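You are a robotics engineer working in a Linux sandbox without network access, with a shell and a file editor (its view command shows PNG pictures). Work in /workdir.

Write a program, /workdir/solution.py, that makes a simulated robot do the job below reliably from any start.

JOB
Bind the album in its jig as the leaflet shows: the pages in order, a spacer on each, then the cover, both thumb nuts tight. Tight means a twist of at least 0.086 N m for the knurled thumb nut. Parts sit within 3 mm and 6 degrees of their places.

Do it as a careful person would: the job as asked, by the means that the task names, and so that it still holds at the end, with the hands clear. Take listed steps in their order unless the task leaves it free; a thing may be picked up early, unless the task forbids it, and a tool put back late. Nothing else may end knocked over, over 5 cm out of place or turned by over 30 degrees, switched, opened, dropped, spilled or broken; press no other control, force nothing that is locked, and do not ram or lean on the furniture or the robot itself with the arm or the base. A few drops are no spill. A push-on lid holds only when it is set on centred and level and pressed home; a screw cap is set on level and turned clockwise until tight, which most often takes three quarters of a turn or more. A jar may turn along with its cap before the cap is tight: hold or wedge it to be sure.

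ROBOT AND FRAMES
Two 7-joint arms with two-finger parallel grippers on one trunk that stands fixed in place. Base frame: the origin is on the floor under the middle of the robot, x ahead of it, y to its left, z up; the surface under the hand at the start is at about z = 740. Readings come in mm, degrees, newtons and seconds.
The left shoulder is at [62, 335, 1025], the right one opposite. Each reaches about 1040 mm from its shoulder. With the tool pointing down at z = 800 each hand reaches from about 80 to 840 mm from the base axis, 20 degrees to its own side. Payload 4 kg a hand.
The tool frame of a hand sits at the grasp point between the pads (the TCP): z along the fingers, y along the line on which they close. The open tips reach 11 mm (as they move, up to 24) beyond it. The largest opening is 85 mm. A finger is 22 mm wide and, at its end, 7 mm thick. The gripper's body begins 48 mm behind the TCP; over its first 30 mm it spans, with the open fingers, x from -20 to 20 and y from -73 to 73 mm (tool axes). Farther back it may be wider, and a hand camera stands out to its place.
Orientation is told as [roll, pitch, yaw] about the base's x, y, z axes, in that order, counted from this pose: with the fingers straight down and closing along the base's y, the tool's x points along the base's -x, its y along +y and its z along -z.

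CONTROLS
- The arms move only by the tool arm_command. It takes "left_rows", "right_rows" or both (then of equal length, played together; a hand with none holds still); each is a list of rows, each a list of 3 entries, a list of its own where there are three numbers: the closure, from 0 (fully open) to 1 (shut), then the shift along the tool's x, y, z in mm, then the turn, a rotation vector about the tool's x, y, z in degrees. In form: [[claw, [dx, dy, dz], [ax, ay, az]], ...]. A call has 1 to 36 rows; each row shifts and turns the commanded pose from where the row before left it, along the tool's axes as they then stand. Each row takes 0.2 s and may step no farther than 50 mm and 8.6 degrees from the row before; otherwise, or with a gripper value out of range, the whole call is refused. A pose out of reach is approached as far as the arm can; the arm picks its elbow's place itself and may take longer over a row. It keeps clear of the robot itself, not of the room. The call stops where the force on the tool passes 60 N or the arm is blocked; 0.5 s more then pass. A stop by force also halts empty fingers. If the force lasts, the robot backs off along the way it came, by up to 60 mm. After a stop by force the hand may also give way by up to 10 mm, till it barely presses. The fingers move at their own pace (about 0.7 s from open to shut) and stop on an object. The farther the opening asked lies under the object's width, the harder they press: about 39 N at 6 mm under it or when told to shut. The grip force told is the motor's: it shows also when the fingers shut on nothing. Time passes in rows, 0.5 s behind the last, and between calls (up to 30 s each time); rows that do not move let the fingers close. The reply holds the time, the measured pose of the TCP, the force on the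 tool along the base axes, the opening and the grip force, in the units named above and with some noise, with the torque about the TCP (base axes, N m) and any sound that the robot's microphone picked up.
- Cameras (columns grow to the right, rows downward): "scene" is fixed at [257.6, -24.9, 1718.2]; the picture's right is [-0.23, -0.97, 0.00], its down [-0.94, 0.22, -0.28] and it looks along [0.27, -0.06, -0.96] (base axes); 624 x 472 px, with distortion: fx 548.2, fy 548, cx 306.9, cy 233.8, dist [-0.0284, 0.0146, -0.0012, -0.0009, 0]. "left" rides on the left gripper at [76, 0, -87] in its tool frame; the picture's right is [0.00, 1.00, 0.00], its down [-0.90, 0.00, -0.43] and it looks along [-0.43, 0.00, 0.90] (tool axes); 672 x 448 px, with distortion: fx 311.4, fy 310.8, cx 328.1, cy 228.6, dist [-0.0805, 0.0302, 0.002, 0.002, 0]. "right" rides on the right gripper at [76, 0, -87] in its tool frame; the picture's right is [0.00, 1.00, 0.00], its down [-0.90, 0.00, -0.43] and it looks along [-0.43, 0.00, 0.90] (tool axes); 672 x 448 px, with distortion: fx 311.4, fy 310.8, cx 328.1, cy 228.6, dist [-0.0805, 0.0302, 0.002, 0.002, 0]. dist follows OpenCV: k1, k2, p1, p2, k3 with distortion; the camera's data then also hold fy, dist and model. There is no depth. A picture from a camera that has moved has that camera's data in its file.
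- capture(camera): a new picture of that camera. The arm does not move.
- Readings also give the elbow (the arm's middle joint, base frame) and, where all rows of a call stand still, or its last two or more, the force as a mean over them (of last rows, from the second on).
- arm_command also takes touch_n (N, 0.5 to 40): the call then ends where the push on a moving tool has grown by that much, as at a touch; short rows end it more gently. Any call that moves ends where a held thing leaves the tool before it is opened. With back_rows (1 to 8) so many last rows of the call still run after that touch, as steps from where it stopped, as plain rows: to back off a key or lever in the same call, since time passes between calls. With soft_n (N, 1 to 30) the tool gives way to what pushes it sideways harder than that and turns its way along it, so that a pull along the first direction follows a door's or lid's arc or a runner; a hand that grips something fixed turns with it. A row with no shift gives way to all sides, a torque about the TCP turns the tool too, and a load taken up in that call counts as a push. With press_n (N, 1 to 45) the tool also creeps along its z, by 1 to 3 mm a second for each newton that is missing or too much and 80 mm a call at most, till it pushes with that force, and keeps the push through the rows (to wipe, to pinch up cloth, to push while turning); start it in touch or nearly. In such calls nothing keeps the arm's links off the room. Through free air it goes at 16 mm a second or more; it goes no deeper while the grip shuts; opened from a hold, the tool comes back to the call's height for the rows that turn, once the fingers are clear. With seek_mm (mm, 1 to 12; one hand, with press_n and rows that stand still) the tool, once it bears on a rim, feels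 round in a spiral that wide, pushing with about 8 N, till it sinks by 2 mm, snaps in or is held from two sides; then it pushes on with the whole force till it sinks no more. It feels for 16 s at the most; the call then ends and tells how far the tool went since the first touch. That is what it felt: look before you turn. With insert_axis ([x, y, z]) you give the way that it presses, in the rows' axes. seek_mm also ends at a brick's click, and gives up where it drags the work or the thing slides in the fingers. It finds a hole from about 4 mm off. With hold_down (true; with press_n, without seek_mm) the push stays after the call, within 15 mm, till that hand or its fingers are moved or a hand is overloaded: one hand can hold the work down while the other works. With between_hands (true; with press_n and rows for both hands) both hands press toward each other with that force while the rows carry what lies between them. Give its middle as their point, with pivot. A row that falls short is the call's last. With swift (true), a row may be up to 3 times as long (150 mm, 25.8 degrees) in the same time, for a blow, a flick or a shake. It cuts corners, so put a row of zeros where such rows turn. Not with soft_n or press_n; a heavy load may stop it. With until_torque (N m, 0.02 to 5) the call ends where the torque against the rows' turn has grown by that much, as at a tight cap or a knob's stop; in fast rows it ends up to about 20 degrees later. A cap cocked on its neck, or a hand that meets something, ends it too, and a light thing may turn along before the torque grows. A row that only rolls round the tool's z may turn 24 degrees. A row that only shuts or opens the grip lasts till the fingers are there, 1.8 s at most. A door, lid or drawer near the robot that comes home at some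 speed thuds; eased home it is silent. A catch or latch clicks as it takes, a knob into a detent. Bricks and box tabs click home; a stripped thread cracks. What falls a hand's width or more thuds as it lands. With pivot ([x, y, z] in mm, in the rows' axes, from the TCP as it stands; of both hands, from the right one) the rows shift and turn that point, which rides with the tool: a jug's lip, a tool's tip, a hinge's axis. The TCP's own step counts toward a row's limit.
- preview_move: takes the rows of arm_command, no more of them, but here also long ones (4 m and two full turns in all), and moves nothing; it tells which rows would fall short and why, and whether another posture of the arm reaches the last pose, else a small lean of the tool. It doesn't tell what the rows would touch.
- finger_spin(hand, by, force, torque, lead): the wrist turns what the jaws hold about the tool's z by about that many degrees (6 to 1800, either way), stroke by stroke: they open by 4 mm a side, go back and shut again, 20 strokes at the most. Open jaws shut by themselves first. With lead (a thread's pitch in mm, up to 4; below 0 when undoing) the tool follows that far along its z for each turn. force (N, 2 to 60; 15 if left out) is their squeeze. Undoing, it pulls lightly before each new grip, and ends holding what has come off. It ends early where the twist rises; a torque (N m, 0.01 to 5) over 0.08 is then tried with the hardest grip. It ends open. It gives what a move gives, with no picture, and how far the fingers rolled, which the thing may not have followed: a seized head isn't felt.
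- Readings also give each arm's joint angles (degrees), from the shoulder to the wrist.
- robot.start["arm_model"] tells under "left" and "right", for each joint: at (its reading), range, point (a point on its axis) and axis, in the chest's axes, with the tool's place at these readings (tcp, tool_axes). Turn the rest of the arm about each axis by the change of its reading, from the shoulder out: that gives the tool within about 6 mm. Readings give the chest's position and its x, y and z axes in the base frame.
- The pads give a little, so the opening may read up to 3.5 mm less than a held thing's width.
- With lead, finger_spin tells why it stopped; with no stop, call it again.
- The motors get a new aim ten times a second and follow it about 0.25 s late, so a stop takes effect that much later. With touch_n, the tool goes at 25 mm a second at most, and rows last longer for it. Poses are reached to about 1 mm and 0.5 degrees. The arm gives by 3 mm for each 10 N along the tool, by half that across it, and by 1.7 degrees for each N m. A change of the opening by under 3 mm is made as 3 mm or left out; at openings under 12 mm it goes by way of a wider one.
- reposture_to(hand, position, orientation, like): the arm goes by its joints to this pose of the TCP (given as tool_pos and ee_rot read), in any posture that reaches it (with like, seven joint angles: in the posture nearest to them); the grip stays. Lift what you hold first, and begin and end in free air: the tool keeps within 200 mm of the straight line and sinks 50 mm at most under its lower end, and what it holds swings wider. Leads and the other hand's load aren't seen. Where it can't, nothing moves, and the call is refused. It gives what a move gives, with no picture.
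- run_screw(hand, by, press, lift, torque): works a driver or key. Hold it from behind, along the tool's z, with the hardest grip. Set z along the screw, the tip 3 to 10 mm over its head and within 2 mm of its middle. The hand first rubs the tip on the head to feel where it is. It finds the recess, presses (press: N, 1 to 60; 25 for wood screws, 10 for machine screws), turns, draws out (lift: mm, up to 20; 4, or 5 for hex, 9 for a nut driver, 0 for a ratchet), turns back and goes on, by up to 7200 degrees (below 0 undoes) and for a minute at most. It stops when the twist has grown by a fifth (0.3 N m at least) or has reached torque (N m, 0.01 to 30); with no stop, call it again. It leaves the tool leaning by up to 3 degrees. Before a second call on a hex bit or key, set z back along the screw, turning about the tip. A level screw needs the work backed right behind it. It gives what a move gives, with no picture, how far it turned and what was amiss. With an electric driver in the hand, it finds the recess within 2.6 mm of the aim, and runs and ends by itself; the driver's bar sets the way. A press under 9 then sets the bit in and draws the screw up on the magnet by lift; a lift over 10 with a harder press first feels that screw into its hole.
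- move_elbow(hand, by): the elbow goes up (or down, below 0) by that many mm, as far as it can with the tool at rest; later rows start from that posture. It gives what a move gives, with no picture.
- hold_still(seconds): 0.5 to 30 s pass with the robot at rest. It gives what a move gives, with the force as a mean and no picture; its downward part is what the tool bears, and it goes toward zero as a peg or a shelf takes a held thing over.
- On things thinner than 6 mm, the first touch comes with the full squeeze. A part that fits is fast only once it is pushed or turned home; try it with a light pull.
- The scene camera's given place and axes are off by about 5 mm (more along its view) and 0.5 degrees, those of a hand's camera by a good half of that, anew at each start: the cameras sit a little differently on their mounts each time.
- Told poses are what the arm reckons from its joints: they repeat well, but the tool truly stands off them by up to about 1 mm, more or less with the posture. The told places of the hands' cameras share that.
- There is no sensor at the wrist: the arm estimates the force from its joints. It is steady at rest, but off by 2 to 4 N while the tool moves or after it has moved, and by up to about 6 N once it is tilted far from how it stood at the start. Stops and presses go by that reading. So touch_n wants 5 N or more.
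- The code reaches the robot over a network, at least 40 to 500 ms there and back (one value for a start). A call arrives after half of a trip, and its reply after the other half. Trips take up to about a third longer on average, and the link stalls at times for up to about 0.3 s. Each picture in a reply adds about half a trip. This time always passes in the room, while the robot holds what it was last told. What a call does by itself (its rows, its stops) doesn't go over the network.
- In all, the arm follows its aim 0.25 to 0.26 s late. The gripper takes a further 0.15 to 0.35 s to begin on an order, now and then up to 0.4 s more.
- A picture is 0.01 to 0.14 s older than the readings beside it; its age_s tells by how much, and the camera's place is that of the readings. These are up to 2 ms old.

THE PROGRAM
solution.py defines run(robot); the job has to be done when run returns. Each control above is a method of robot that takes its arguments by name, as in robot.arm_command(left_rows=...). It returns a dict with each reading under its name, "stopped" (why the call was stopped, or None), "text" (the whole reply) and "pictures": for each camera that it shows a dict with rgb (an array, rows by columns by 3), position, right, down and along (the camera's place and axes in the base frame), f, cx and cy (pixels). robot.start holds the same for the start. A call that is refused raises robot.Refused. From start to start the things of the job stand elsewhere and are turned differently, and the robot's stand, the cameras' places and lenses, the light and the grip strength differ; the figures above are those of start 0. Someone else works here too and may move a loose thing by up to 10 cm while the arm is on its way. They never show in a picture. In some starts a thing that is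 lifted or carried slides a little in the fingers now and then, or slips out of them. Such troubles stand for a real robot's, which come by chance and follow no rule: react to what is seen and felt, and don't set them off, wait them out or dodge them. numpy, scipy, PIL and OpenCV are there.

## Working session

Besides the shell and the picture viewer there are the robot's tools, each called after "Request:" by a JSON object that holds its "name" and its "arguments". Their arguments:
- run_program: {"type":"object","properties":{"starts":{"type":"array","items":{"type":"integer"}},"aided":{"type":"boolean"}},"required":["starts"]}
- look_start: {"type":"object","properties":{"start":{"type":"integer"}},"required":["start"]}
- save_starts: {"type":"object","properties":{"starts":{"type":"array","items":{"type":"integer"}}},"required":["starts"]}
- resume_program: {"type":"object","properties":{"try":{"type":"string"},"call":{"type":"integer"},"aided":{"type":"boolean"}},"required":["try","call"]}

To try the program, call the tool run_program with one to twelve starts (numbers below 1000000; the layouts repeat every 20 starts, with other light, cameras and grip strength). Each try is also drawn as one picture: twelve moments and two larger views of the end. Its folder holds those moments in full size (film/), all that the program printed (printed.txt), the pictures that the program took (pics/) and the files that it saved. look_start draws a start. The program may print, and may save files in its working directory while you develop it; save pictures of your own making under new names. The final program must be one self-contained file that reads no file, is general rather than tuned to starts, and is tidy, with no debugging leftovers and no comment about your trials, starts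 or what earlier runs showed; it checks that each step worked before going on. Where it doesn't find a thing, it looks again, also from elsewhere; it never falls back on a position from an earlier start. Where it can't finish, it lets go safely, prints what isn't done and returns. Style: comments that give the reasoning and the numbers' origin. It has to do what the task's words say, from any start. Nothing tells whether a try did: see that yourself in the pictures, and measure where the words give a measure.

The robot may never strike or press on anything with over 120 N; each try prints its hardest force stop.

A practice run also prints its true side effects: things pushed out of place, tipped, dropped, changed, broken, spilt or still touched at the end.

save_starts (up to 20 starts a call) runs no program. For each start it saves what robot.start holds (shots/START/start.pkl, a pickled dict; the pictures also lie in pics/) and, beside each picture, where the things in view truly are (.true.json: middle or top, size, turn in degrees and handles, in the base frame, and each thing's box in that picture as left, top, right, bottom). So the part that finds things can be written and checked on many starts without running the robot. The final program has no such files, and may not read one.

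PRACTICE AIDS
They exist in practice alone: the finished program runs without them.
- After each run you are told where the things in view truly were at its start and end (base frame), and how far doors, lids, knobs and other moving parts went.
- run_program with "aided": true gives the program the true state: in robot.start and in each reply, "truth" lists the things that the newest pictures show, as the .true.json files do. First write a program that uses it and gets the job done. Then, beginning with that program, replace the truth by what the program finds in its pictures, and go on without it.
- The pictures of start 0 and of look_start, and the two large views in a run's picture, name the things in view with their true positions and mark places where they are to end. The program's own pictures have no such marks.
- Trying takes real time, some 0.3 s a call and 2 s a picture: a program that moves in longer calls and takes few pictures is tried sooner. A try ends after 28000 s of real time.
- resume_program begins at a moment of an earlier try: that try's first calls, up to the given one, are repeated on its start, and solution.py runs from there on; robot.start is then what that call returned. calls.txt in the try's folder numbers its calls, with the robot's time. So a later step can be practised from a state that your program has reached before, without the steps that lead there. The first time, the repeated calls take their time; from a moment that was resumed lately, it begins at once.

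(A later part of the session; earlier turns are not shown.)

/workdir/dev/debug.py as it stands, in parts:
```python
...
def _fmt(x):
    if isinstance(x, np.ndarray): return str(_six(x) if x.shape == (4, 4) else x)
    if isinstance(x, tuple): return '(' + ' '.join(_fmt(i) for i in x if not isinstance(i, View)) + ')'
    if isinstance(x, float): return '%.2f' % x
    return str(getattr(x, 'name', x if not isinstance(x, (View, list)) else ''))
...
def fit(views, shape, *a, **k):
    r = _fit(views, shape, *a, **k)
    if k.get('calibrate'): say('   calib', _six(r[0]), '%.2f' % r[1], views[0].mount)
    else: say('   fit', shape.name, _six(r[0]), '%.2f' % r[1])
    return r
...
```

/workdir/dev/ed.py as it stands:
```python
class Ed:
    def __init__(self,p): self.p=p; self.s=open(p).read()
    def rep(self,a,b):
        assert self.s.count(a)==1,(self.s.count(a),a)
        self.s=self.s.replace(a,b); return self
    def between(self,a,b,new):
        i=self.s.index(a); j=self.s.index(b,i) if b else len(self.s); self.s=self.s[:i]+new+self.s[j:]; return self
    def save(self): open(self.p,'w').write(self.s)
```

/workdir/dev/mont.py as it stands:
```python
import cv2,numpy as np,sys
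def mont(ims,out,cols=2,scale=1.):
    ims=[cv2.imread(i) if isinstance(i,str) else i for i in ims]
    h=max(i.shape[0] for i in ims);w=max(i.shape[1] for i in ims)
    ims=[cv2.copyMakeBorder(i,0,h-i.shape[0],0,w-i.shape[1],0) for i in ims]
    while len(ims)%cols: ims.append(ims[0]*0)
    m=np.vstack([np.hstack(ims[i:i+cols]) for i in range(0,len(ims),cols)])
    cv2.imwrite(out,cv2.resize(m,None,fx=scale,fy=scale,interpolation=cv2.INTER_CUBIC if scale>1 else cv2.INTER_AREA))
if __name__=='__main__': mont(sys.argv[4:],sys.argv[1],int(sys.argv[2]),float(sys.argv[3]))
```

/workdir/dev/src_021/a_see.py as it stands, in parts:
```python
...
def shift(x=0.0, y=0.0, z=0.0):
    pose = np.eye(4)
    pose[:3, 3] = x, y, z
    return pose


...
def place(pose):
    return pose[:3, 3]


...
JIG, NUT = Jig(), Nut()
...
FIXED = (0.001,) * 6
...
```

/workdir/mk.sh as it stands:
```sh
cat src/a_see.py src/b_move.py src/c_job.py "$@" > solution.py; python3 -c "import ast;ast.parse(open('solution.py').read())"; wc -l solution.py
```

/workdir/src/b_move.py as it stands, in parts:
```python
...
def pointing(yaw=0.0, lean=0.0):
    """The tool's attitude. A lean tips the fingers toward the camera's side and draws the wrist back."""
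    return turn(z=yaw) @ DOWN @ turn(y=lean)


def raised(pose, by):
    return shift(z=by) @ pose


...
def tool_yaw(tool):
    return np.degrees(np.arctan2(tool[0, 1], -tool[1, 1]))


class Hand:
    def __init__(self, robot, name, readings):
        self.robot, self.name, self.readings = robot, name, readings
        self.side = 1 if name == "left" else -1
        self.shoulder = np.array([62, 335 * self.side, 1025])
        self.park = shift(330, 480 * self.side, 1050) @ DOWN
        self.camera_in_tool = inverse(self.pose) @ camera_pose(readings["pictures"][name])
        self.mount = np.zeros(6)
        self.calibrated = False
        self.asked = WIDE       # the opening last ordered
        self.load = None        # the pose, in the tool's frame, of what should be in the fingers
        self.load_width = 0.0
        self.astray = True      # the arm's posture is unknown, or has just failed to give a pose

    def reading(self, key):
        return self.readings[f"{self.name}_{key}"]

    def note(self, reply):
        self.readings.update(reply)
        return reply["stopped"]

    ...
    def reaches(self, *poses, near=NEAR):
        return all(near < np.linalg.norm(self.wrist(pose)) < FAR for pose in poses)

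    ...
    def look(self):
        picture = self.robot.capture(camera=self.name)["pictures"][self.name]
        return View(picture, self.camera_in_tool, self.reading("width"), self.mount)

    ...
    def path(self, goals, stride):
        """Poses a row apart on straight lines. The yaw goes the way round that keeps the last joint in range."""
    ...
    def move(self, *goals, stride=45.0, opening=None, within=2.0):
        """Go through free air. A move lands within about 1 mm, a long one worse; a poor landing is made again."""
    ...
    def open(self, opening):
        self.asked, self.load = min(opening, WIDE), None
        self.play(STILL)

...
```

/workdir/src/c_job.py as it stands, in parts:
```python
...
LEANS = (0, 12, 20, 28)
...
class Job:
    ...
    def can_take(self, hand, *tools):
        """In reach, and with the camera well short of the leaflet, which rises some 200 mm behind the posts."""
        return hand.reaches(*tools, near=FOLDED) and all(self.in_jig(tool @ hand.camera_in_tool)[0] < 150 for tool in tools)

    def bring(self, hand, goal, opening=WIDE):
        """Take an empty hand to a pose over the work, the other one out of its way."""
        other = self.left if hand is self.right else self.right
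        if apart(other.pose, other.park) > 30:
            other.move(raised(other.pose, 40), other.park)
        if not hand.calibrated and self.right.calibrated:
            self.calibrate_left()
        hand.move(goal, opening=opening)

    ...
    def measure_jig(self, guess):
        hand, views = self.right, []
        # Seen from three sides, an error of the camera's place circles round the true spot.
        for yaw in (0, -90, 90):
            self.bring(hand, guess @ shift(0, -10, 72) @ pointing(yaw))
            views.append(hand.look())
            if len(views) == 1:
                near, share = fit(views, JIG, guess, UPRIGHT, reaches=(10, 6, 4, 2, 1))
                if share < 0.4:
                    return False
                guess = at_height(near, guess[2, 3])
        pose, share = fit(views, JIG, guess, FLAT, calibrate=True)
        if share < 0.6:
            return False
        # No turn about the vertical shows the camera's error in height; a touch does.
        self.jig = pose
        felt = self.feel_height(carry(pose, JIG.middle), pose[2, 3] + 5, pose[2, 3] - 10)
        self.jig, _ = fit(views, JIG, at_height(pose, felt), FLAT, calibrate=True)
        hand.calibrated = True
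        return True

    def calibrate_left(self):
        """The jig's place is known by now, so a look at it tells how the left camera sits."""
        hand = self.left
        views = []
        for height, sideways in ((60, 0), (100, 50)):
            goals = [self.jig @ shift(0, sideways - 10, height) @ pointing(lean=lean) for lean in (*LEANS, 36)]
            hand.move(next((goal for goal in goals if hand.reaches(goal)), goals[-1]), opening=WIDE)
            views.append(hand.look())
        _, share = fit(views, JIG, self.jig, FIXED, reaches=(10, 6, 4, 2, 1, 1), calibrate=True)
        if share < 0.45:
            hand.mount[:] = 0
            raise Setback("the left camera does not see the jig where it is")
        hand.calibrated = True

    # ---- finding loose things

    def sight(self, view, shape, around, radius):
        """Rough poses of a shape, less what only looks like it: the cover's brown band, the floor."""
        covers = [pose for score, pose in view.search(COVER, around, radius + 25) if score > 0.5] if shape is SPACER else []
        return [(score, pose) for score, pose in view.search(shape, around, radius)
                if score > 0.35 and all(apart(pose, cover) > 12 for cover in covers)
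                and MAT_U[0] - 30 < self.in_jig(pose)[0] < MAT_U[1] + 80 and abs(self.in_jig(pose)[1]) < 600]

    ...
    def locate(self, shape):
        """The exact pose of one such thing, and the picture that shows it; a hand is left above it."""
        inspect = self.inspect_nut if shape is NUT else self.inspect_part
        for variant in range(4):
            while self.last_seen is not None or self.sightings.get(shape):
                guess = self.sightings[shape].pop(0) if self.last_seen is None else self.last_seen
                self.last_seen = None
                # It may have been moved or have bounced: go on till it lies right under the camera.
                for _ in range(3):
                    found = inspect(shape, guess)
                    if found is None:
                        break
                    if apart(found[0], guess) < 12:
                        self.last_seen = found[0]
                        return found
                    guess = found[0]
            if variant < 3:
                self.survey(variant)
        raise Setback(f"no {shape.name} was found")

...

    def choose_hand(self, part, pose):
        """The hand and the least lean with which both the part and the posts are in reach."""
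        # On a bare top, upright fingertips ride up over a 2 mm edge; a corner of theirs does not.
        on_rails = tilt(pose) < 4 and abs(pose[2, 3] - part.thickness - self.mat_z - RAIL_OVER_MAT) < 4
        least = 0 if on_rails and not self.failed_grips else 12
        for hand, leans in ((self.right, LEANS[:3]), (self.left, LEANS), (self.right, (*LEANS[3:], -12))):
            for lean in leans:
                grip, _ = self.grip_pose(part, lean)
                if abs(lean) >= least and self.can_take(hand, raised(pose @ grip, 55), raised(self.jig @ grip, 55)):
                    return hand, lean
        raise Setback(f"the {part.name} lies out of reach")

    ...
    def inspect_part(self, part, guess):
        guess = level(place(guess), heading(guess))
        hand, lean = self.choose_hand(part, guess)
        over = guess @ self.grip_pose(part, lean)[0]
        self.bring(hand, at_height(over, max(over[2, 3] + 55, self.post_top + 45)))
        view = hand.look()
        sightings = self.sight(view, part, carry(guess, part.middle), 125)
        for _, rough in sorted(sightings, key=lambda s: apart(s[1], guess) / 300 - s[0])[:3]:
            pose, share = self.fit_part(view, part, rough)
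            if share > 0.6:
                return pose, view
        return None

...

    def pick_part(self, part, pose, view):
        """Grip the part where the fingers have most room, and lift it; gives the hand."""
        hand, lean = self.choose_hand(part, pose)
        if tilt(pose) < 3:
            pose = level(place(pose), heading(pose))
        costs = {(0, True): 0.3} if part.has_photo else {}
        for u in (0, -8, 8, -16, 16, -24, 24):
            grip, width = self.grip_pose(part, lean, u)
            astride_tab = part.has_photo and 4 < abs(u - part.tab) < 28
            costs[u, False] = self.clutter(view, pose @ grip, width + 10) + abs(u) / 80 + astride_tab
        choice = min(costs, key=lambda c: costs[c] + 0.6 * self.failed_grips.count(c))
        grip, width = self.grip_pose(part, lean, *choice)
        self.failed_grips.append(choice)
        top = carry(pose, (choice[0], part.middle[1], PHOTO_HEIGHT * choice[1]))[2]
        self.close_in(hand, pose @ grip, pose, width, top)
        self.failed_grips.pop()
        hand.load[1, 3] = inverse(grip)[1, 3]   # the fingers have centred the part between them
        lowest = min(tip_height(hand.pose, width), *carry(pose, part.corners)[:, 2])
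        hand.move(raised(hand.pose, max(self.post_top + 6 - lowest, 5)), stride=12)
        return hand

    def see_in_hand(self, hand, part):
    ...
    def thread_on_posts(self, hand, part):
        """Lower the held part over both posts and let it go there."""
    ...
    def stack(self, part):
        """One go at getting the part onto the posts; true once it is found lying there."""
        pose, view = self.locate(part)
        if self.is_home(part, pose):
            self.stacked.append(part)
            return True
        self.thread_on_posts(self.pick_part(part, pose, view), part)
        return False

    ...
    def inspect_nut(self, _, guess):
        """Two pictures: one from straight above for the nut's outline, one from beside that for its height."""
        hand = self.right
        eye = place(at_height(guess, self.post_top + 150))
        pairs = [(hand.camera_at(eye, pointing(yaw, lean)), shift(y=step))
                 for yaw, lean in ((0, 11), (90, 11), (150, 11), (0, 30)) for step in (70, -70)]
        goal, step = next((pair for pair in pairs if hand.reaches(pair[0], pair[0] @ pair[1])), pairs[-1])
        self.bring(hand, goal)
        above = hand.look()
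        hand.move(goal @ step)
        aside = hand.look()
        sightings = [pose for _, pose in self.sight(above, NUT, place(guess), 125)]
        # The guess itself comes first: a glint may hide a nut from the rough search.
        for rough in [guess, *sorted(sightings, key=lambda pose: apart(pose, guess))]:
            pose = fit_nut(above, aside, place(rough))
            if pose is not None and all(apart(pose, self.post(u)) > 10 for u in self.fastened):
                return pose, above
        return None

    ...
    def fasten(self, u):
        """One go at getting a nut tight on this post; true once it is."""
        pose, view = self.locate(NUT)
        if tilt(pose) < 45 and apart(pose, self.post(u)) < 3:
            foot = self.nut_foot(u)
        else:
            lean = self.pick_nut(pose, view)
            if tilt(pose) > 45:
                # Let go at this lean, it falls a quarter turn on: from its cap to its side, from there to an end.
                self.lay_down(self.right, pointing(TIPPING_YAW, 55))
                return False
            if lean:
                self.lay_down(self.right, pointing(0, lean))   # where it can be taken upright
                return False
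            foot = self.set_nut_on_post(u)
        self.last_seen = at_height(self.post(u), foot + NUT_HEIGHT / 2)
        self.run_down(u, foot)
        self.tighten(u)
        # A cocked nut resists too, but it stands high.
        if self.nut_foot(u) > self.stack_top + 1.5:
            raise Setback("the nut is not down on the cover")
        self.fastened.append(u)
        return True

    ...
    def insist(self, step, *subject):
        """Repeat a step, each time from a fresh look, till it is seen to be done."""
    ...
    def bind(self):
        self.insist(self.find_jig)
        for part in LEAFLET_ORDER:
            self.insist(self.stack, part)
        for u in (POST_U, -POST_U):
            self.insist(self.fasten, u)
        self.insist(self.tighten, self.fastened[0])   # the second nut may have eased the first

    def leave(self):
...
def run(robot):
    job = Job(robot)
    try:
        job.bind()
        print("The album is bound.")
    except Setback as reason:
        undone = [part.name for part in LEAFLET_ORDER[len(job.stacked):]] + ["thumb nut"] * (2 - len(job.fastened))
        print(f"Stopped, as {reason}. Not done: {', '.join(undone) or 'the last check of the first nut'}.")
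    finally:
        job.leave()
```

Request:
{"name": "run_program", "arguments": {"starts": [101,104,107,102,114,105], "aided": true}}

```text
start 101: the program ran to its end; ended at 658 s after 333 calls; force stops 0; side effects: none; picture: runs/023_start101/film.png
truly, at the start (base frame, mm): pink album page middle [470.0, -302.0, 760.0], turned -88.0 degrees; spacer strip middle [470.0, 117.0, 759.0], turned -90.0 degrees; green album page middle [470.0, 191.0, 760.0], turned -92.0 degrees; spacer strip middle [470.0, 270.0, 759.0], turned -90.0 degrees; yellow album page middle [470.0, 44.0, 760.0], turned -89.0 degrees; spacer strip middle [470.0, -378.0, 759.0], turned -90.0 degrees; front cover middle [470.0, -205.0, 759.0], turned -91.0 degrees; knurled thumb nut middle [351.0, -121.0, 754.0], turned 127.0 degrees; knurled thumb nut middle [384.0, -345.0, 754.0], turned -26.0 degrees; back cover middle [470.0, -80.0, 771.0], turned -90.0 degrees; album project board middle [430.0, -80.0, 750.0], turned -90.0 degrees; album leaflet middle [732.0, -90.0, 873.0], turned -94.0 degrees
truly, at the end (base frame, mm): pink album page middle [470.0, -84.0, 762.0], turned -90.0 degrees; spacer strip middle [470.0, -61.0, 763.0], turned -90.0 degrees; green album page middle [470.0, -84.0, 767.0], turned -90.0 degrees; spacer strip middle [470.0, -61.0, 773.0], turned -89.0 degrees; yellow album page middle [470.0, -83.0, 772.0], turned -90.0 degrees; spacer strip middle [469.0, -61.0, 768.0], turned -90.0 degrees; front cover middle [470.0, -80.0, 776.0], turned -90.0 degrees; knurled thumb nut middle [506.0, -61.0, 784.0], turned -122.0 degrees; knurled thumb nut middle [434.0, -61.0, 784.0], turned 89.0 degrees
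The album is bound.

start 104: the program ran to its end; ended at 670 s after 347 calls; force stops 0; side effects: none; picture: runs/023_start104/film.png
truly, at the start (base frame, mm): pink album page middle [520.0, -352.0, 760.0], turned -88.0 degrees; spacer strip middle [520.0, 67.0, 759.0], turned -90.0 degrees; green album page middle [520.0, 141.0, 760.0], turned -92.0 degrees; spacer strip middle [520.0, 220.0, 759.0], turned -90.0 degrees; yellow album page middle [520.0, -6.0, 760.0], turned -89.0 degrees; spacer strip middle [520.0, -428.0, 759.0], turned -90.0 degrees; front cover middle [520.0, -255.0, 759.0], turned -91.0 degrees; knurled thumb nut middle [358.0, -245.0, 754.0], turned -23.0 degrees; knurled thumb nut middle [335.0, -360.0, 754.0], turned -172.0 degrees; album project board middle [480.0, -130.0, 750.0], turned -90.0 degrees; back cover middle [520.0, -130.0, 771.0], turned -90.0 degrees; album leaflet middle [823.0, -242.0, 873.0], turned -87.0 degrees
truly, at the end (base frame, mm): pink album page middle [520.0, -135.0, 762.0], turned -90.0 degrees; spacer strip middle [519.0, -111.0, 763.0], turned -91.0 degrees; green album page middle [520.0, -134.0, 767.0], turned -90.0 degrees; spacer strip middle [519.0, -111.0, 773.0], turned -90.0 degrees; yellow album page middle [519.0, -134.0, 772.0], turned -90.0 degrees; spacer strip middle [519.0, -111.0, 768.0], turned -91.0 degrees; front cover middle [519.0, -130.0, 776.0], turned -90.0 degrees; knurled thumb nut middle [556.0, -111.0, 784.0], turned 89.0 degrees; knurled thumb nut middle [484.0, -111.0, 784.0], turned -51.0 degrees
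The album is bound.

start 107: the program ran to its end; ended at 679 s after 336 calls; force stops 0; side effects: none; picture: runs/023_start107/film.png
truly, at the start (base frame, mm): pink album page middle [520.0, -352.0, 760.0], turned -88.0 degrees; spacer strip middle [520.0, 67.0, 759.0], turned -90.0 degrees; green album page middle [520.0, 141.0, 760.0], turned -92.0 degrees; spacer strip middle [520.0, 220.0, 759.0], turned -90.0 degrees; yellow album page middle [520.0, -6.0, 760.0], turned -89.0 degrees; spacer strip middle [520.0, -428.0, 759.0], turned -90.0 degrees; front cover middle [520.0, -255.0, 759.0], turned -91.0 degrees; knurled thumb nut middle [396.0, -187.0, 754.0], turned 61.0 degrees; knurled thumb nut middle [330.0, -267.0, 754.0], turned -122.0 degrees; album project board middle [480.0, -130.0, 750.0], turned -90.0 degrees; back cover middle [520.0, -130.0, 771.0], turned -90.0 degrees; album leaflet middle [818.0, -237.0, 873.0], turned -90.0 degrees
truly, at the end (base frame, mm): pink album page middle [520.0, -133.0, 762.0], turned -90.0 degrees; spacer strip middle [520.0, -111.0, 763.0], turned -90.0 degrees; green album page middle [520.0, -134.0, 767.0], turned -90.0 degrees; spacer strip middle [520.0, -111.0, 773.0], turned -90.0 degrees; yellow album page middle [520.0, -133.0, 772.0], turned -90.0 degrees; spacer strip middle [520.0, -111.0, 768.0], turned -90.0 degrees; front cover middle [519.0, -130.0, 776.0], turned -90.0 degrees; knurled thumb nut middle [556.0, -111.0, 784.0], turned 173.0 degrees; knurled thumb nut middle [484.0, -111.0, 784.0], turned -2.0 degrees
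The album is bound.

start 102: the program ran to its end; ended at 524 s after 265 calls; force stops 0; side effects: none; picture: runs/023_start102/film.png
truly, at the start (base frame, mm): pink album page middle [620.0, -352.0, 760.0], turned -88.0 degrees; spacer strip middle [620.0, 67.0, 759.0], turned -90.0 degrees; green album page middle [620.0, 141.0, 760.0], turned -92.0 degrees; spacer strip middle [620.0, 220.0, 759.0], turned -90.0 degrees; yellow album page middle [620.0, -6.0, 760.0], turned -89.0 degrees; spacer strip middle [620.0, -428.0, 759.0], turned -90.0 degrees; front cover middle [620.0, -255.0, 759.0], turned -91.0 degrees; knurled thumb nut middle [461.0, -55.0, 754.0], turned -172.0 degrees; knurled thumb nut middle [688.0, -479.0, 754.0], turned 35.0 degrees; back cover middle [620.0, -130.0, 771.0], turned -90.0 degrees; album project board middle [580.0, -130.0, 750.0], turned -90.0 degrees
truly, at the end (base frame, mm): pink album page middle [619.0, -135.0, 762.0], turned -90.0 degrees; spacer strip middle [619.0, -112.0, 763.0], turned -89.0 degrees; green album page middle [619.0, -135.0, 767.0], turned -90.0 degrees; spacer strip middle [620.0, 220.0, 759.0], turned -90.0 degrees; yellow album page middle [619.0, -134.0, 772.0], turned -90.0 degrees; spacer strip middle [619.0, -111.0, 768.0], turned -90.0 degrees; front cover middle [620.0, -255.0, 759.0], turned -91.0 degrees; knurled thumb nut middle [461.0, -55.0, 754.0], turned -172.0 degrees; knurled thumb nut middle [688.0, -479.0, 754.0], turned 35.0 degrees
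Trying again: the left camera does not see the jig where it is.
Trying again: the left camera does not see the jig where it is.
Trying again: the left camera does not see the jig where it is.
Trying again: the left camera does not see the jig where it is.
Trying again: the left camera does not see the jig where it is.
Trying again: the left camera does not see the jig where it is.
Trying again: the left camera does not see the jig where it is.
Trying again: the left camera does not see the jig where it is.
Trying again: the left camera does not see the jig where it is.
Trying again: the left camera does not see the jig where it is.
Trying again: the left camera does not see the jig where it is.
Trying again: the right arm did not get there (out of reach).
Stopped, as a step failed too often. Not done: spacer, cover, thumb nut, thumb nut.

start 114: the program ran to its end; ended at 609 s after 272 calls; force stops 0; side effects: none; picture: runs/023_start114/film.png
truly, at the start (base frame, mm): pink album page middle [570.0, -302.0, 760.0], turned -88.0 degrees; spacer strip middle [570.0, 117.0, 759.0], turned -90.0 degrees; green album page middle [570.0, 191.0, 760.0], turned -92.0 degrees; spacer strip middle [570.0, 270.0, 759.0], turned -90.0 degrees; yellow album page middle [570.0, 44.0, 760.0], turned -89.0 degrees; spacer strip middle [570.0, -378.0, 759.0], turned -90.0 degrees; front cover middle [570.0, -205.0, 759.0], turned -91.0 degrees; knurled thumb nut middle [632.0, -415.0, 754.0], turned -65.0 degrees; knurled thumb nut middle [457.0, -63.0, 754.0], turned -157.0 degrees; back cover middle [570.0, -80.0, 771.0], turned -90.0 degrees; album project board middle [530.0, -80.0, 750.0], turned -90.0 degrees; album leaflet middle [845.0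, -172.0, 873.0], turned -89.0 degrees
truly, at the end (base frame, mm): pink album page middle [570.0, -84.0, 762.0], turned -90.0 degrees; spacer strip middle [569.0, -61.0, 763.0], turned -90.0 degrees; green album page middle [569.0, -85.0, 767.0], turned -90.0 degrees; spacer strip middle [570.0, 270.0, 759.0], turned -90.0 degrees; yellow album page middle [570.0, -84.0, 772.0], turned -90.0 degrees; front cover middle [570.0, -205.0, 759.0], turned -91.0 degrees; knurled thumb nut middle [632.0, -415.0, 754.0], turned -65.0 degrees; knurled thumb nut middle [457.0, -63.0, 754.0], turned -157.0 degrees
Trying again: the left camera does not see the jig where it is.
Trying again: the left camera does not see the jig where it is.
Trying again: the left camera does not see the jig where it is.
Trying again: the left camera does not see the jig where it is.
Trying again: the left camera does not see the jig where it is.
Trying again: the left camera does not see the jig where it is.
Trying again: the left camera does not see the jig where it is.
Trying again: the left camera does not see the jig where it is.
Trying again: the left camera does not see the jig where it is.
Trying again: the left camera does not see the jig where it is.
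Trying again: the left camera does not see the jig where it is.
Trying again: the left camera does not see the jig where it is.
Stopped, as a step failed too often. Not done: spacer, cover, thumb nut, thumb nut.

start 105: the program ran to its end; ended at 750 s after 367 calls; force stops 0; side effects: none; picture: runs/023_start105/film.png
truly, at the start (base frame, mm): pink album page middle [670.0, -402.0, 760.0], turned -88.0 degrees; spacer strip middle [670.0, 17.0, 759.0], turned -90.0 degrees; green album page middle [670.0, 91.0, 760.0], turned -92.0 degrees; spacer strip middle [670.0, 170.0, 759.0], turned -90.0 degrees; yellow album page middle [670.0, -56.0, 760.0], turned -89.0 degrees; spacer strip middle [670.0, -478.0, 759.0], turned -90.0 degrees; front cover middle [670.0, -305.0, 759.0], turned -91.0 degrees; knurled thumb nut middle [530.0, -264.0, 754.0], turned 6.0 degrees; knurled thumb nut middle [552.0, -69.0, 754.0], turned 53.0 degrees; album project board middle [630.0, -180.0, 750.0], turned -90.0 degrees; back cover middle [670.0, -180.0, 771.0], turned -90.0 degrees
truly, at the end (base frame, mm): pink album page middle [671.0, -183.0, 762.0], turned -90.0 degrees; green album page middle [671.0, -184.0, 767.0], turned -90.0 degrees; spacer strip middle [670.0, -160.0, 773.0], turned -90.0 degrees; yellow album page middle [670.0, -183.0, 772.0], turned -89.0 degrees; front cover middle [670.0, -179.0, 776.0], turned -90.0 degrees; knurled thumb nut middle [706.0, -161.0, 784.0], turned 119.0 degrees; knurled thumb nut middle [634.0, -161.0, 784.0], turned 172.0 degrees
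Trying again: the right arm did not get there (out of reach).
Trying again: the right arm did not get there (out of reach).
Trying again: the right arm did not get there (out of reach).
The album is bound.
```

```bash
cd /workdir; grep -h "calib" runs/023_start102/trace.txt | head -8| cut -c1-200; grep -h "calib" runs/023_start114/trace.txt | head -6| cut -c1-200;  grep -h "calib" runs/023_start105/trace.txt | head -6| cut -c1-200; grep -h -B3 -A3 "MOVE FAILED" runs/023_start105/trace.txt runs/023_start102/trace.txt | cut -c1-250; grep -h "real s" runs/023*/trace.txt
```

```text
   calib [ 619.71 -111.05  760.     -0.01    0.     -0.09] 0.92 [ 2.64 -1.22 -0.3   0.08  0.11 -0.02]
   calib [ 619.72 -111.05  759.64   -0.02    0.01   -0.08] 0.92 [ 2.64 -1.36  0.01  0.09  0.11 -0.01]
   calib [ 619.72 -111.05  759.64   -0.02    0.01   -0.08] 0.14 [ 0.16  0.26  3.74  0.03 -0.05 -0.11]
252 calibrate_left RAISED the left camera does not see the jig where it is
   calib [ 619.72 -111.05  759.64   -0.02    0.01   -0.08] 0.11 [ 0.12  1.4   3.5  -0.07 -0.05 -0.11]
276 calibrate_left RAISED the left camera does not see the jig where it is
   calib [ 619.72 -111.05  759.64   -0.02    0.01   -0.09] 0.13 [ 0.02  0.86  4.02 -0.03 -0.04 -0.14]
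301 calibrate_left RAISED the left camera does not see the jig where it is
   calib [569.92 -60.78 759.99   0.    -0.     0.04] 0.94 [-0.63 -0.32 -2.74 -0.   -0.03  0.  ]
   calib [569.92 -60.79 759.83   0.01   0.     0.04] 0.94 [-0.62 -0.38 -2.6  -0.   -0.03  0.  ]
   calib [569.92 -60.79 759.83   0.01   0.     0.04] 0.19 [-0.38  0.75  2.1  -0.04 -0.07  0.  ]
288 calibrate_left RAISED the left camera does not see the jig where it is
   calib [569.92 -60.79 759.83   0.01   0.     0.04] 0.26 [-0.56  0.02  4.16 -0.03 -0.14 -0.08]
319 calibrate_left RAISED the left camera does not see the jig where it is
   calib [ 670.8  -160.14  759.99    0.     -0.04    0.13] 0.95 [ 0.93  0.29 -3.01 -0.09  0.03 -0.01]
   calib [ 670.79 -160.14  760.35    0.     -0.06    0.13] 0.95 [ 0.92  0.43 -3.31 -0.1   0.03 -0.01]
   calib [ 670.79 -160.14  760.35    0.     -0.06    0.13] 0.52 [-2.5   0.72 -1.46 -0.07 -0.11 -0.03]
241 calibrate_left  -> None
   fit spacer [671.2  170.46 760.43   3.2   -0.13  -0.03] 0.97
244 inspect_part (spacer [671.4  171.75 760.31   0.     0.     0.  ]) -> ([671.2  170.46 760.43   3.2   -0.13  -0.03])
244 is_home  -> False
   MOVE FAILED the right arm did not get there (out of reach) goal [ 665.72  169.37 1049.9  -174.13    0.9   -30.9 ] at [ 649.3   145.   1047.4  -173.77    0.51  -30.53] miss 29.5 [43.0, 64.7, -23.4, 1.3, 34.2, 96.9, -40.9]
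253 pick_part RAISED the right arm did not get there (out of reach)
253 stack RAISED the right arm did not get there (out of reach)
   look 30 left [18, 41, -1, 97, 34, 18, -50]
   fit spacer [670.94 170.3  760.31   3.18  -0.47  -0.05] 0.98
262 inspect_part (spacer [671.2  170.46 760.43   3.2   -0.13  -0.03]) -> ([670.94 170.3  760.31   3.18  -0.47  -0.05])
262 is_home  -> False
   MOVE FAILED the right arm did not get there (out of reach) goal [ 657.34  169.23 1050.6  -174.06    0.93  -31.43] at [ 647.6   149.8  1048.8  -173.57    1.2   -31.62] miss 21.8 [43.8, 64.5, -9.8, 1.1, 21.5, 96.8, -41.6]
271 pick_part RAISED the right arm did not get there (out of reach)
271 stack RAISED the right arm did not get there (out of reach)
   look 31 left [18, 41, -2, 97, 34, 18, -50]
   fit spacer [670.99 170.33 760.52   3.16  -1.2   -0.01] 0.99
281 inspect_part (spacer [670.94 170.3  760.31   3.18  -0.47  -0.05]) -> ([670.99 170.33 760.52   3.16  -1.2   -0.01])
281 is_home  -> False
   MOVE FAILED the right arm did not get there (out of reach) goal [ 673.14  169.25 1049.4  -173.87    0.87  -32.53] at [ 657.2   144.5  1047.8  -173.3     0.69  -32.34] miss 29.5 [43.0, 64.7, -10.2, 1.1, 21.8, 96.0, -40.5]
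290 pick_part RAISED the right arm did not get there (out of reach)
290 stack RAISED the right arm did not get there (out of reach)
   look 32 left [18, 41, -2, 97, 34, 18, -49]
--
494 inspect_part RAISED the left camera does not see the jig where it is
494 stack RAISED the left camera does not see the jig where it is
   look 68 right [121, -18, 106, 105, 24, 57, -22]
   MOVE FAILED the right arm did not get there (out of reach) goal [ 493.11   58.86 1026.04  178.46    0.     23.49] at [ 496.1   -30.4  1026.7  -178.31    0.74  -23.63] miss 89.3 [175.7, -46.7, 94.0, 85.0, 61.4, 87.7, -80.1]
507 survey RAISED the right arm did not get there (out of reach)
507 stack RAISED the right arm did not get there (out of reach)
524 leave  -> None
real s 689.2289550304413
real s 433.92348408699036
real s 683.1534087657928
real s 768.7373921871185
real s 689.2126903533936
real s 453.88516640663147
```

```bash
cd /workdir; cat dev/tc.py; for s in 101 104 107 105; do echo == $s; grep -h "RAISED\|run_down\|tighten\|fasten\|stack \|lay_down" runs/023_start$s/trace.txt | cut -c1-60 | tr '\n' ';'; done
```

```text
import sys,json,glob,pickle,time; sys.path.insert(0,'src'); sys.path.insert(0,'dev')
from a_see import *
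from mont import mont
def tool(r,h):
    T=shift(*r[h+'_tool_pos']); T[:3,:3]=Rotation.from_euler('xyz',r[h+'_ee_rot'],degrees=True).as_matrix()@np.diag([-1.,1,-1]); return T
def shots(which=None):
  for s in which or sorted(int(d.split('/')[1]) for d in glob.glob('shots/*/start.pkl')):
    S=pickle.load(open('shots/%d/start.pkl'%s,'rb'))
    T=sum([json.load(open(f))['things'] for f in glob.glob('shots/%d/pics/*.true.json'%s)],[])
    jig=[np.array(t['centre'][:2]) for t in T if t['name']=='back cover'][0]
    nuts=list({tuple(t['centre']) for t in T if 'nut' in t['name']})
    for h in ('left','right'):
        yield '%d%s'%(s,h[0]),View(S['pictures'][h],CAMT,85,np.zeros(6)),jig,nuts
np.set_printoptions(precision=2,suppress=True,linewidth=170)
CAMT=shift(76,0,-87); CAMT[:3,:3]=Rotation.from_matrix(np.array([[0,1,0],[-0.9,0,-0.43],[-0.43,0,0.9]]).T).as_matrix()
def mkview(pic,w,mount):
    return View(pic,CAMT,w,mount)
def six(T): return np.r_[place(T),Rotation.from_matrix(T[:3,:3]).as_rotvec(degrees=True)]
def draw(v,sh,T,s=3,pad=25):
    im=cv2.resize((v.rgb*(0.6+0.4*v.free[...,None]))[...,::-1].clip(0,255).astype(np.uint8),None,fx=s,fy=s,interpolation=cv2.INTER_CUBIC)
    P=v.project(carry(T,sh.edges(place(inverse(T)@v.camera()))[0])); m=v.match(sh,T,1)
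    for q in P: cv2.circle(im,tuple(((q+.5)*s-.5).round().astype(int).tolist()),1,(255,0,0),-1)
    r=((v.project(carry(T,m[0]))-m[1])*m[2]).sum(1)/m[3]
    for q,e in zip(m[1],r): cv2.circle(im,tuple(((q+.5)*s-.5).round().astype(int).tolist()),1,(0,255,0) if abs(e)<2.5 else (0,0,255),-1)
    a=np.maximum(P.min(0)-pad,0).astype(int)*s; b=(P.max(0)+pad).astype(int)*s
    return im[a[1]:b[1],a[0]:b[0]]
def load(run): return pickle.load(open(glob.glob('runs/%s*/log.pkl'%run)[0],'rb'))
def vw(e,mount=None): return View(e['pic'],e.get('cit',CAMT),e['width'],e['mount'].copy() if mount is None else mount)
== 101
85 stack (pink page) -> False;93 stack (pink page) -> True;117 stack (spacer) -> False;127 stack (spacer) -> True;152 stack (green page) -> False;162 stack (green page) -> True;187 stack (spacer) -> False;196 stack (spacer) -> True;215 stack (yellow page) -> False;223 stack (yellow page) -> True;243 stack (spacer) -> False;254 stack (spacer) -> True;272 stack (cover) -> False;281 stack (cover) -> True;405 run_down (36.00 782.61) -> None;443 tighten (36.00) -> True;451 fasten  -> True;563 run_down (-36.00 782.02) -> None;619 tighten (-36.00) -> True;626 fasten  -> True;648 tighten (36.00) -> True;== 104
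97 stack (pink page) -> False;107 stack (pink page) -> True;130 stack (spacer) -> False;140 stack (spacer) -> True;165 stack (green page) -> False;174 stack (green page) -> True;201 stack (spacer) -> False;211 stack (spacer) -> True;233 stack (yellow page) -> False;242 stack (yellow page) -> True;266 stack (spacer) -> False;276 stack (spacer) -> True;295 stack (cover) -> False;303 stack (cover) -> True;441 run_down (36.00 783.53) -> None;464 tighten (36.00) -> True;472 fasten  -> True;590 run_down (-36.00 783.10) -> None;631 tighten (-36.00) -> True;638 fasten  -> True;660 tighten (36.00) -> True;== 107
88 stack (pink page) -> False;98 stack (pink page) -> True;122 stack (spacer) -> False;132 stack (spacer) -> True;160 stack (green page) -> False;171 stack (green page) -> True;196 stack (spacer) -> False;207 stack (spacer) -> True;228 stack (yellow page) -> False;236 stack (yellow page) -> True;259 stack (spacer) -> False;269 stack (spacer) -> True;291 stack (cover) -> False;302 stack (cover) -> True;441 run_down (36.00 782.90) -> None;463 tighten (36.00) -> True;473 fasten  -> True;602 run_down (-36.00 782.51) -> None;642 tighten (-36.00) -> True;650 fasten  -> True;670 tighten (36.00) -> True;== 105
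93 stack (pink page) -> False;102 stack (pink page) -> True;127 stack (spacer) -> False;136 stack (spacer) -> True;160 stack (green page) -> False;168 stack (green page) -> True;190 stack (spacer) -> False;200 stack (spacer) -> True;221 stack (yellow page) -> False;230 stack (yellow page) -> True;253 pick_part RAISED the right arm did not get there (out of;253 stack RAISED the right arm did not get there (out of rea;271 pick_part RAISED the right arm did not get there (out of;271 stack RAISED the right arm did not get there (out of rea;290 pick_part RAISED the right arm did not get there (out of;290 stack RAISED the right arm did not get there (out of rea;324 stack (spacer) -> False;341 stack (spacer) -> True;362 stack (cover) -> False;371 stack (cover) -> True;502 run_down (36.00 783.21) -> None;541 tighten (36.00) -> True;549 fasten  -> True;672 run_down (-36.00 783.27) -> None;711 tighten (-36.00) -> True;720 fasten  -> True;740 tighten (36.00) -> True;
```

```bash
cd /workdir; ls runs/023_start101; grep -n "finger_spin" runs/023_start101/calls.txt | cut -c1-400; grep -h "stop right" runs/023_start10[147]/trace.txt | grep -v "stopped in row" | cut -c1-250
```

```text
calls.txt
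film
film.png
log.pkl
pics
printed.txt
solution.py
trace.txt
241:241 419.4 s finger_spin
245:245 440.6 s finger_spin
307:307 578.0 s finger_spin
312:312 593.6 s finger_spin
316:316 616.8 s finger_spin
326:326 646.1 s finger_spin
   stop right the twist at the wrist rose to the torque asked for [505.9, -61.1, 804.6] [3.5, -1.1, -2.6] [0.19, 0.26, 0.08] 26.4
   stop right the twist at the wrist rose to the torque asked for [433.6, -61.1, 804.3] [2.9, -1.4, -1.5] [0.23, 0.29, 0.06] 26.4
   stop right the twist at the wrist rose to the torque asked for [505.3, -61.1, 804.9] [2.6, -0.2, -1.8] [0.03, 0.04, 0.17] 28.1
   stop right the twist at the wrist rose to the torque asked for [555.7, -110.6, 804.5] [-0.5, -0.6, -0.7] [0.16, 0.09, -0.08] 28.3
   stop right the twist at the wrist rose to the torque asked for [483.8, -111.2, 803.5] [-0.1, 0.1, -0.7] [-0.03, -0.13, 0.01] 28.3
   stop right the twist at the wrist rose to the torque asked for [555.7, -111.1, 805.1] [0.3, -0.5, -0.5] [0.01, 0.07, 0.1] 27.2
   stop right the twist at the wrist rose to the torque asked for [555.4, -110.5, 804.2] [1.1, -0.3, 0.8] [0.08, 0.18, 0.05] 28.3
   stop right the twist at the wrist rose to the torque asked for [483.8, -111.1, 803.5] [1.3, -0.5, 0.4] [0.12, 0.03, -0.06] 28.3
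   stop right the twist at the wrist rose to the torque asked for [555.8, -110.4, 804.6] [1.0, 0.4, -0.2] [0.08, 0.22, 0.08] 27.6
```

View /workdir/runs/023_start104/film.png

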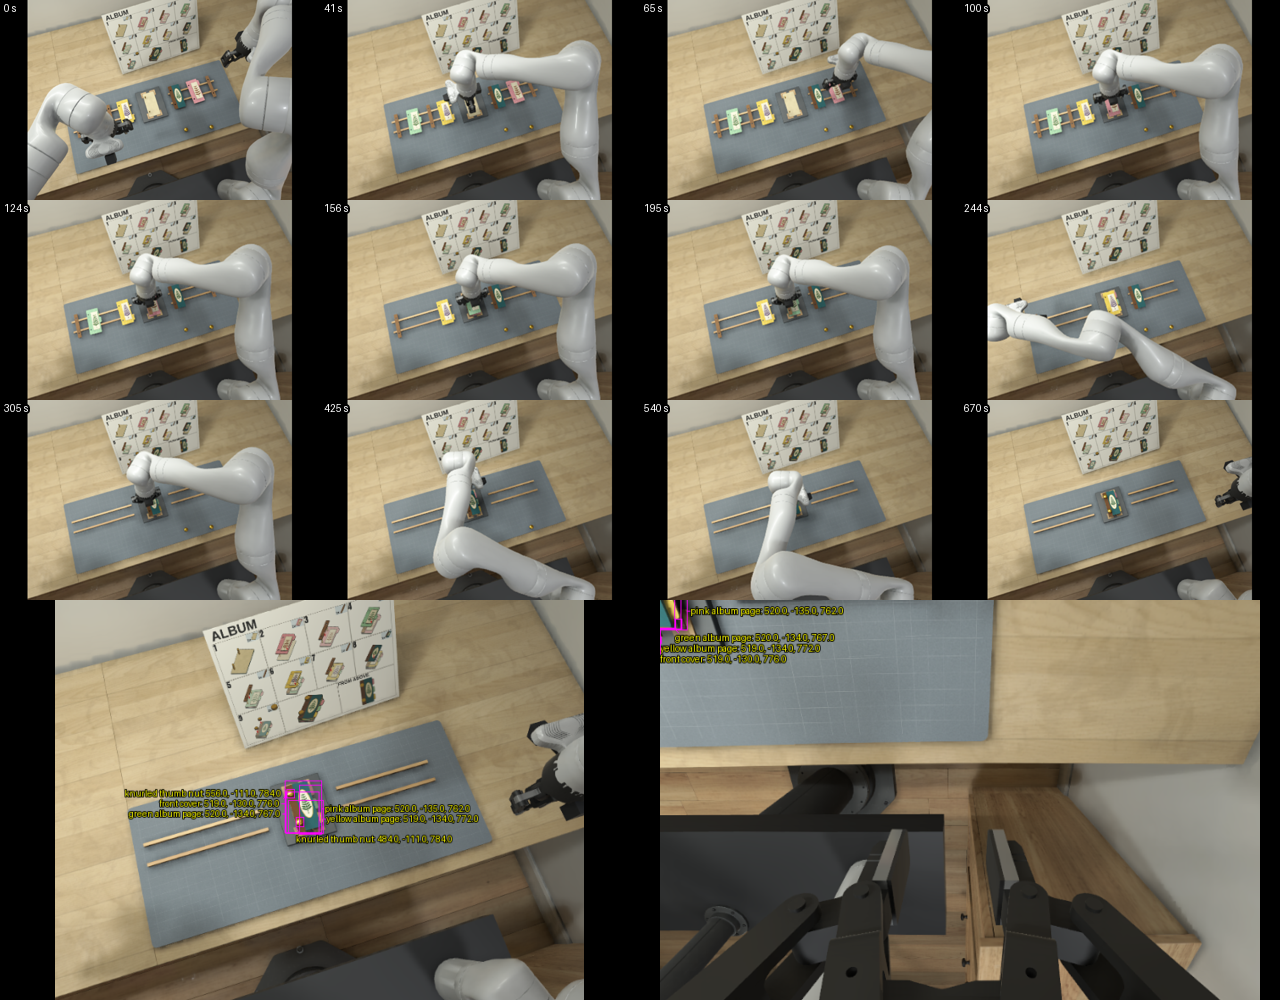

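```bash
cd /workdir; sed -n 300,333p runs/023_start101/calls.txt | tr '\n' ';'; cat > dev/e14.py <<'EOF'

np.set_printoptions(precision=2, suppress=True, linewidth=200)
def run(robot):
    R = dict(robot.start); R.update(robot.capture(camera='right'))
    h = Hand(robot, 'right', R); h.asked = 28
    def truth():
        r = robot.capture(camera='right')
        return [(t['centre'], {k: v for k, v in t.items() if 'turn' in k or 'yaw' in k}) for t in r['truth'] if 'nut' in t['name'] and t['centre'][0] < 470]
    g = shift(*place(h.pose)) @ pointing(150)
    print([t for t in robot.capture(camera='right')['truth'] if 'nut' in t['name']][0])
    print('start', place(h.pose), tool_yaw(h.pose), truth())
    for tq in (0.05, 0.05, 0.086, 0.086, 0.12, 0.17, 0.17, 0.25, 0.35):
        h.move(g, within=1.0)
        r = robot.finger_spin(hand='right', by=180, force=18, torque=tq, lead=0.8); h.note(r)
        print(tq, '|', r['stopped'], '|', [l for l in r['text'].split('\n') if 'roll' in l or 'sound' in l], h.reading('moment'), 'yaw %.0f' % tool_yaw(h.pose), truth())
        h.open(28)
EOF
sh mk.sh dev/e14.py
```

```text
300 556.7 s arm_command;301 560.2 s arm_command;302 561.6 s arm_command;303 562.6 s arm_command;304 566.3 s arm_command;305 567.5 s arm_command;306 568.6 s arm_command;307 578.0 s finger_spin;308 578.9 s arm_command;309 582.0 s arm_command;310 583.1 s arm_command;311 584.3 s arm_command;312 593.6 s finger_spin;313 594.6 s arm_command;314 597.5 s arm_command;315 599.1 s arm_command;316 616.8 s finger_spin;317 617.8 s arm_command;318 619.2 s arm_command;319 620.8 s arm_command;320 621.9 s arm_command;321 624.7 s arm_command;322 626.0 s arm_command;323 627.2 s arm_command;324 631.8 s arm_command;325 633.4 s arm_command;326 646.1 s finger_spin;327 647.0 s arm_command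;328 648.4 s arm_command;329 649.6 s arm_command;330 650.6 s arm_command;331 652.3 s arm_command;332 653.7 s arm_command;333 658.3 s arm_command;1320 solution.py
```

Request:
{"name": "resume_program", "arguments": {"try": "023_start101", "call": 315, "aided": true}}

```text
start 101: the program ran to its end; ended at 737 s after 39 calls; force stops 0; side effects: none; picture: runs/024_start101/film.png
truly, at the start (base frame, mm): pink album page middle [470.0, -302.0, 760.0], turned -88.0 degrees; spacer strip middle [470.0, 117.0, 759.0], turned -90.0 degrees; green album page middle [470.0, 191.0, 760.0], turned -92.0 degrees; spacer strip middle [470.0, 270.0, 759.0], turned -90.0 degrees; yellow album page middle [470.0, 44.0, 760.0], turned -89.0 degrees; spacer strip middle [470.0, -378.0, 759.0], turned -90.0 degrees; front cover middle [470.0, -205.0, 759.0], turned -91.0 degrees; knurled thumb nut middle [351.0, -121.0, 754.0], turned 127.0 degrees; knurled thumb nut middle [384.0, -345.0, 754.0], turned -26.0 degrees; back cover middle [470.0, -80.0, 771.0], turned -90.0 degrees; album project board middle [430.0, -80.0, 750.0], turned -90.0 degrees; album leaflet middle [732.0, -90.0, 873.0], turned -94.0 degrees
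truly, at the end (base frame, mm): pink album page middle [470.0, -84.0, 762.0], turned -90.0 degrees; spacer strip middle [470.0, -61.0, 763.0], turned -90.0 degrees; green album page middle [471.0, -83.0, 767.0], turned -90.0 degrees; spacer strip middle [470.0, -60.0, 773.0], turned -90.0 degrees; yellow album page middle [471.0, -83.0, 772.0], turned -90.0 degrees; spacer strip middle [470.0, -61.0, 768.0], turned -90.0 degrees; front cover middle [470.0, -79.0, 776.0], turned -90.0 degrees; knurled thumb nut middle [506.0, -61.0, 784.0], turned -118.0 degrees; knurled thumb nut middle [434.0, -61.0, 784.0], turned 62.0 degrees; back cover middle [470.0, -80.0, 771.0], turned -90.0 degrees; album project board middle [430.0, -80.0, 750.0], turned -90.0 degrees; album leaflet middle [732.0, -90.0, 873.0], turned -94.0 degrees
{'name': 'knurled thumb nut', 'centre': [506.0, -61.0, 784.0], 'size': [18.0, 18.0, 12.0], 'yaw': -118.0, 'tilt': 0, 'foot_top_z': [778.0, 790.0]}
start [434.2 -61.2 804.6] 149.89912731366405 [([434.0, -61.0, 784.0], {'yaw': -97.0})]
0.05 | the twist at the wrist rose to the torque asked for | ['fingers rolled: 119.0'] [0.1, 0.14, 0.09] yaw 71 [([434.0, -61.0, 784.0], {'yaw': 124.0})]
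0.05 | the twist at the wrist rose to the torque asked for | ['fingers rolled: 2.0'] [0.17, 0.18, -0.28] yaw 146 [([434.0, -61.0, 784.0], {'yaw': 123.0})]
0.086 | the twist at the wrist rose to the torque asked for | ['fingers rolled: 2.0'] [0.21, -0.22, -0.08] yaw 137 [([434.0, -61.0, 784.0], {'yaw': 114.0})]
0.086 | the twist at the wrist rose to the torque asked for | ['fingers rolled: 2.0'] [0.45, 0.04, 0.03] yaw 135 [([434.0, -61.0, 784.0], {'yaw': 112.0})]
0.12 | the twist at the wrist rose to the torque asked for | ['fingers rolled: 18.0'] [0.2, 0.07, -0.18] yaw 128 [([434.0, -61.0, 784.0], {'yaw': 106.0})]
0.17 | the twist at the wrist rose to the torque asked for | ['fingers rolled: 31.0'] [0.22, 0.13, 0.01] yaw 146 [([434.0, -61.0, 784.0], {'yaw': 90.0})]
0.17 | the twist at the wrist rose to the torque asked for | ['fingers rolled: 2.0'] [0.36, 0.43, 0.12] yaw 146 [([434.0, -61.0, 784.0], {'yaw': 78.0})]
0.25 | the twist at the wrist rose to the torque asked for | ['fingers rolled: 2.0'] [0.52, 0.46, 0.07] yaw 139 [([434.0, -61.0, 784.0], {'yaw': 72.0})]
0.35 | the twist at the wrist rose to the torque asked for | ['fingers rolled: 12.0'] [0.16, 0.15, -0.02] yaw 127 [([434.0, -61.0, 784.0], {'yaw': 62.0})]
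```

```bash
cd /workdir; cat > dev/p2.py <<'EOF'
import sys; sys.path.insert(0,'dev')
from ed import Ed
e=Ed('src/b_move.py')
e.rep('''        self.calibrated = False
''','')
e.save()
e=Ed('src/c_job.py')
e.rep('''        if not hand.calibrated and self.right.calibrated:
            self.calibrate_left()
''','')
e.rep('''FLAT, calibrate=True)
        hand.calibrated = True
''','''FLAT, calibrate=True)
''')
e.between('''    def calibrate_left(self):''','''    # ---- finding loose things''','''    def calibrate_left(self):
        """The jig's place is known by now, so a look at it, while it is bare, tells how the left camera sits."""
        hand, views = self.left, []
        hand.mount[:] = 0
        for height, sideways in ((60, 0), (100, 50)):
            goals = [self.jig @ shift(0, sideways - 10, height) @ pointing(lean=lean) for lean in (*LEANS, 36)]
            self.bring(hand, next((goal for goal in goals if hand.reaches(goal)), goals[-1]))
            views.append(hand.look())
        return fit(views, JIG, self.jig, FIXED, reaches=(10, 6, 4, 2, 1, 1), calibrate=True)[1] > 0.45

''')
e.rep('''        """The exact pose of one such thing, and the picture that shows it; a hand is left above it."""''',
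'''        """The exact pose of one such thing, the picture that shows it, and the hand that took that."""''')
e.between('''    def choose_hand(self, part, pose):''','''        # On a bare top''','''    def choose_hand(self, part, pose, only=None):
        """The hand and the least lean with which both the part and the posts are in reach."""
''')
e.rep('''                if abs(lean) >= least and self.can_take(hand, raised(pose @ grip, 55), raised(self.jig @ grip, 55)):''',
'''                tools = raised(pose @ grip, 55), raised(self.jig @ grip, 55)
                if only in (None, hand) and abs(lean) >= least and self.can_take(hand, *tools):''')
e.rep('''                return pose, view
''','''                return pose, view, hand
''')
e.rep('''                return pose, above
''','''                return pose, above, hand
''')
e.rep('''    def pick_part(self, part, pose, view):
        """Grip the part where the fingers have most room, and lift it; gives the hand."""
        hand, lean = self.choose_hand(part, pose)
''','''    def pick_part(self, hand, part, pose, view):
        """Grip the part where the fingers have most room, and lift it."""
        _, lean = self.choose_hand(part, pose, only=hand)
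''')
e.rep('''5)), stride=12)
        return hand
''','''5)), stride=12)
''')
e.rep('''        pose, view = self.locate(part)''','''        pose, view, hand = self.locate(part)''')
e.rep('''        self.thread_on_posts(self.pick_part(part, pose, view), part)
''','''        self.pick_part(hand, part, pose, view)
        self.thread_on_posts(hand, part)
''')
e.rep('pose, view = self.locate(NUT)','pose, view, _ = self.locate(NUT)')
e.rep('''        self.insist(self.find_jig)
''','''        self.insist(self.find_jig)
        self.insist(self.calibrate_left)
''')
e.rep('''        self.insist(self.tighten, self.fastened[0])   # the second nut may have eased the first
''','''        for u in self.fastened:
            self.insist(self.tighten, u)   # once more, as each nut may have eased the other
''')
e.rep("the last check of the first nut","the last check of the nuts")
e.save()
EOF
python3 dev/p2.py && sed -i "s/if not isinstance(i, View)/if not isinstance(i, (View, Hand))/" dev/debug.py && sh mk.sh dev/debug.py
```

```text
1362 solution.py
```

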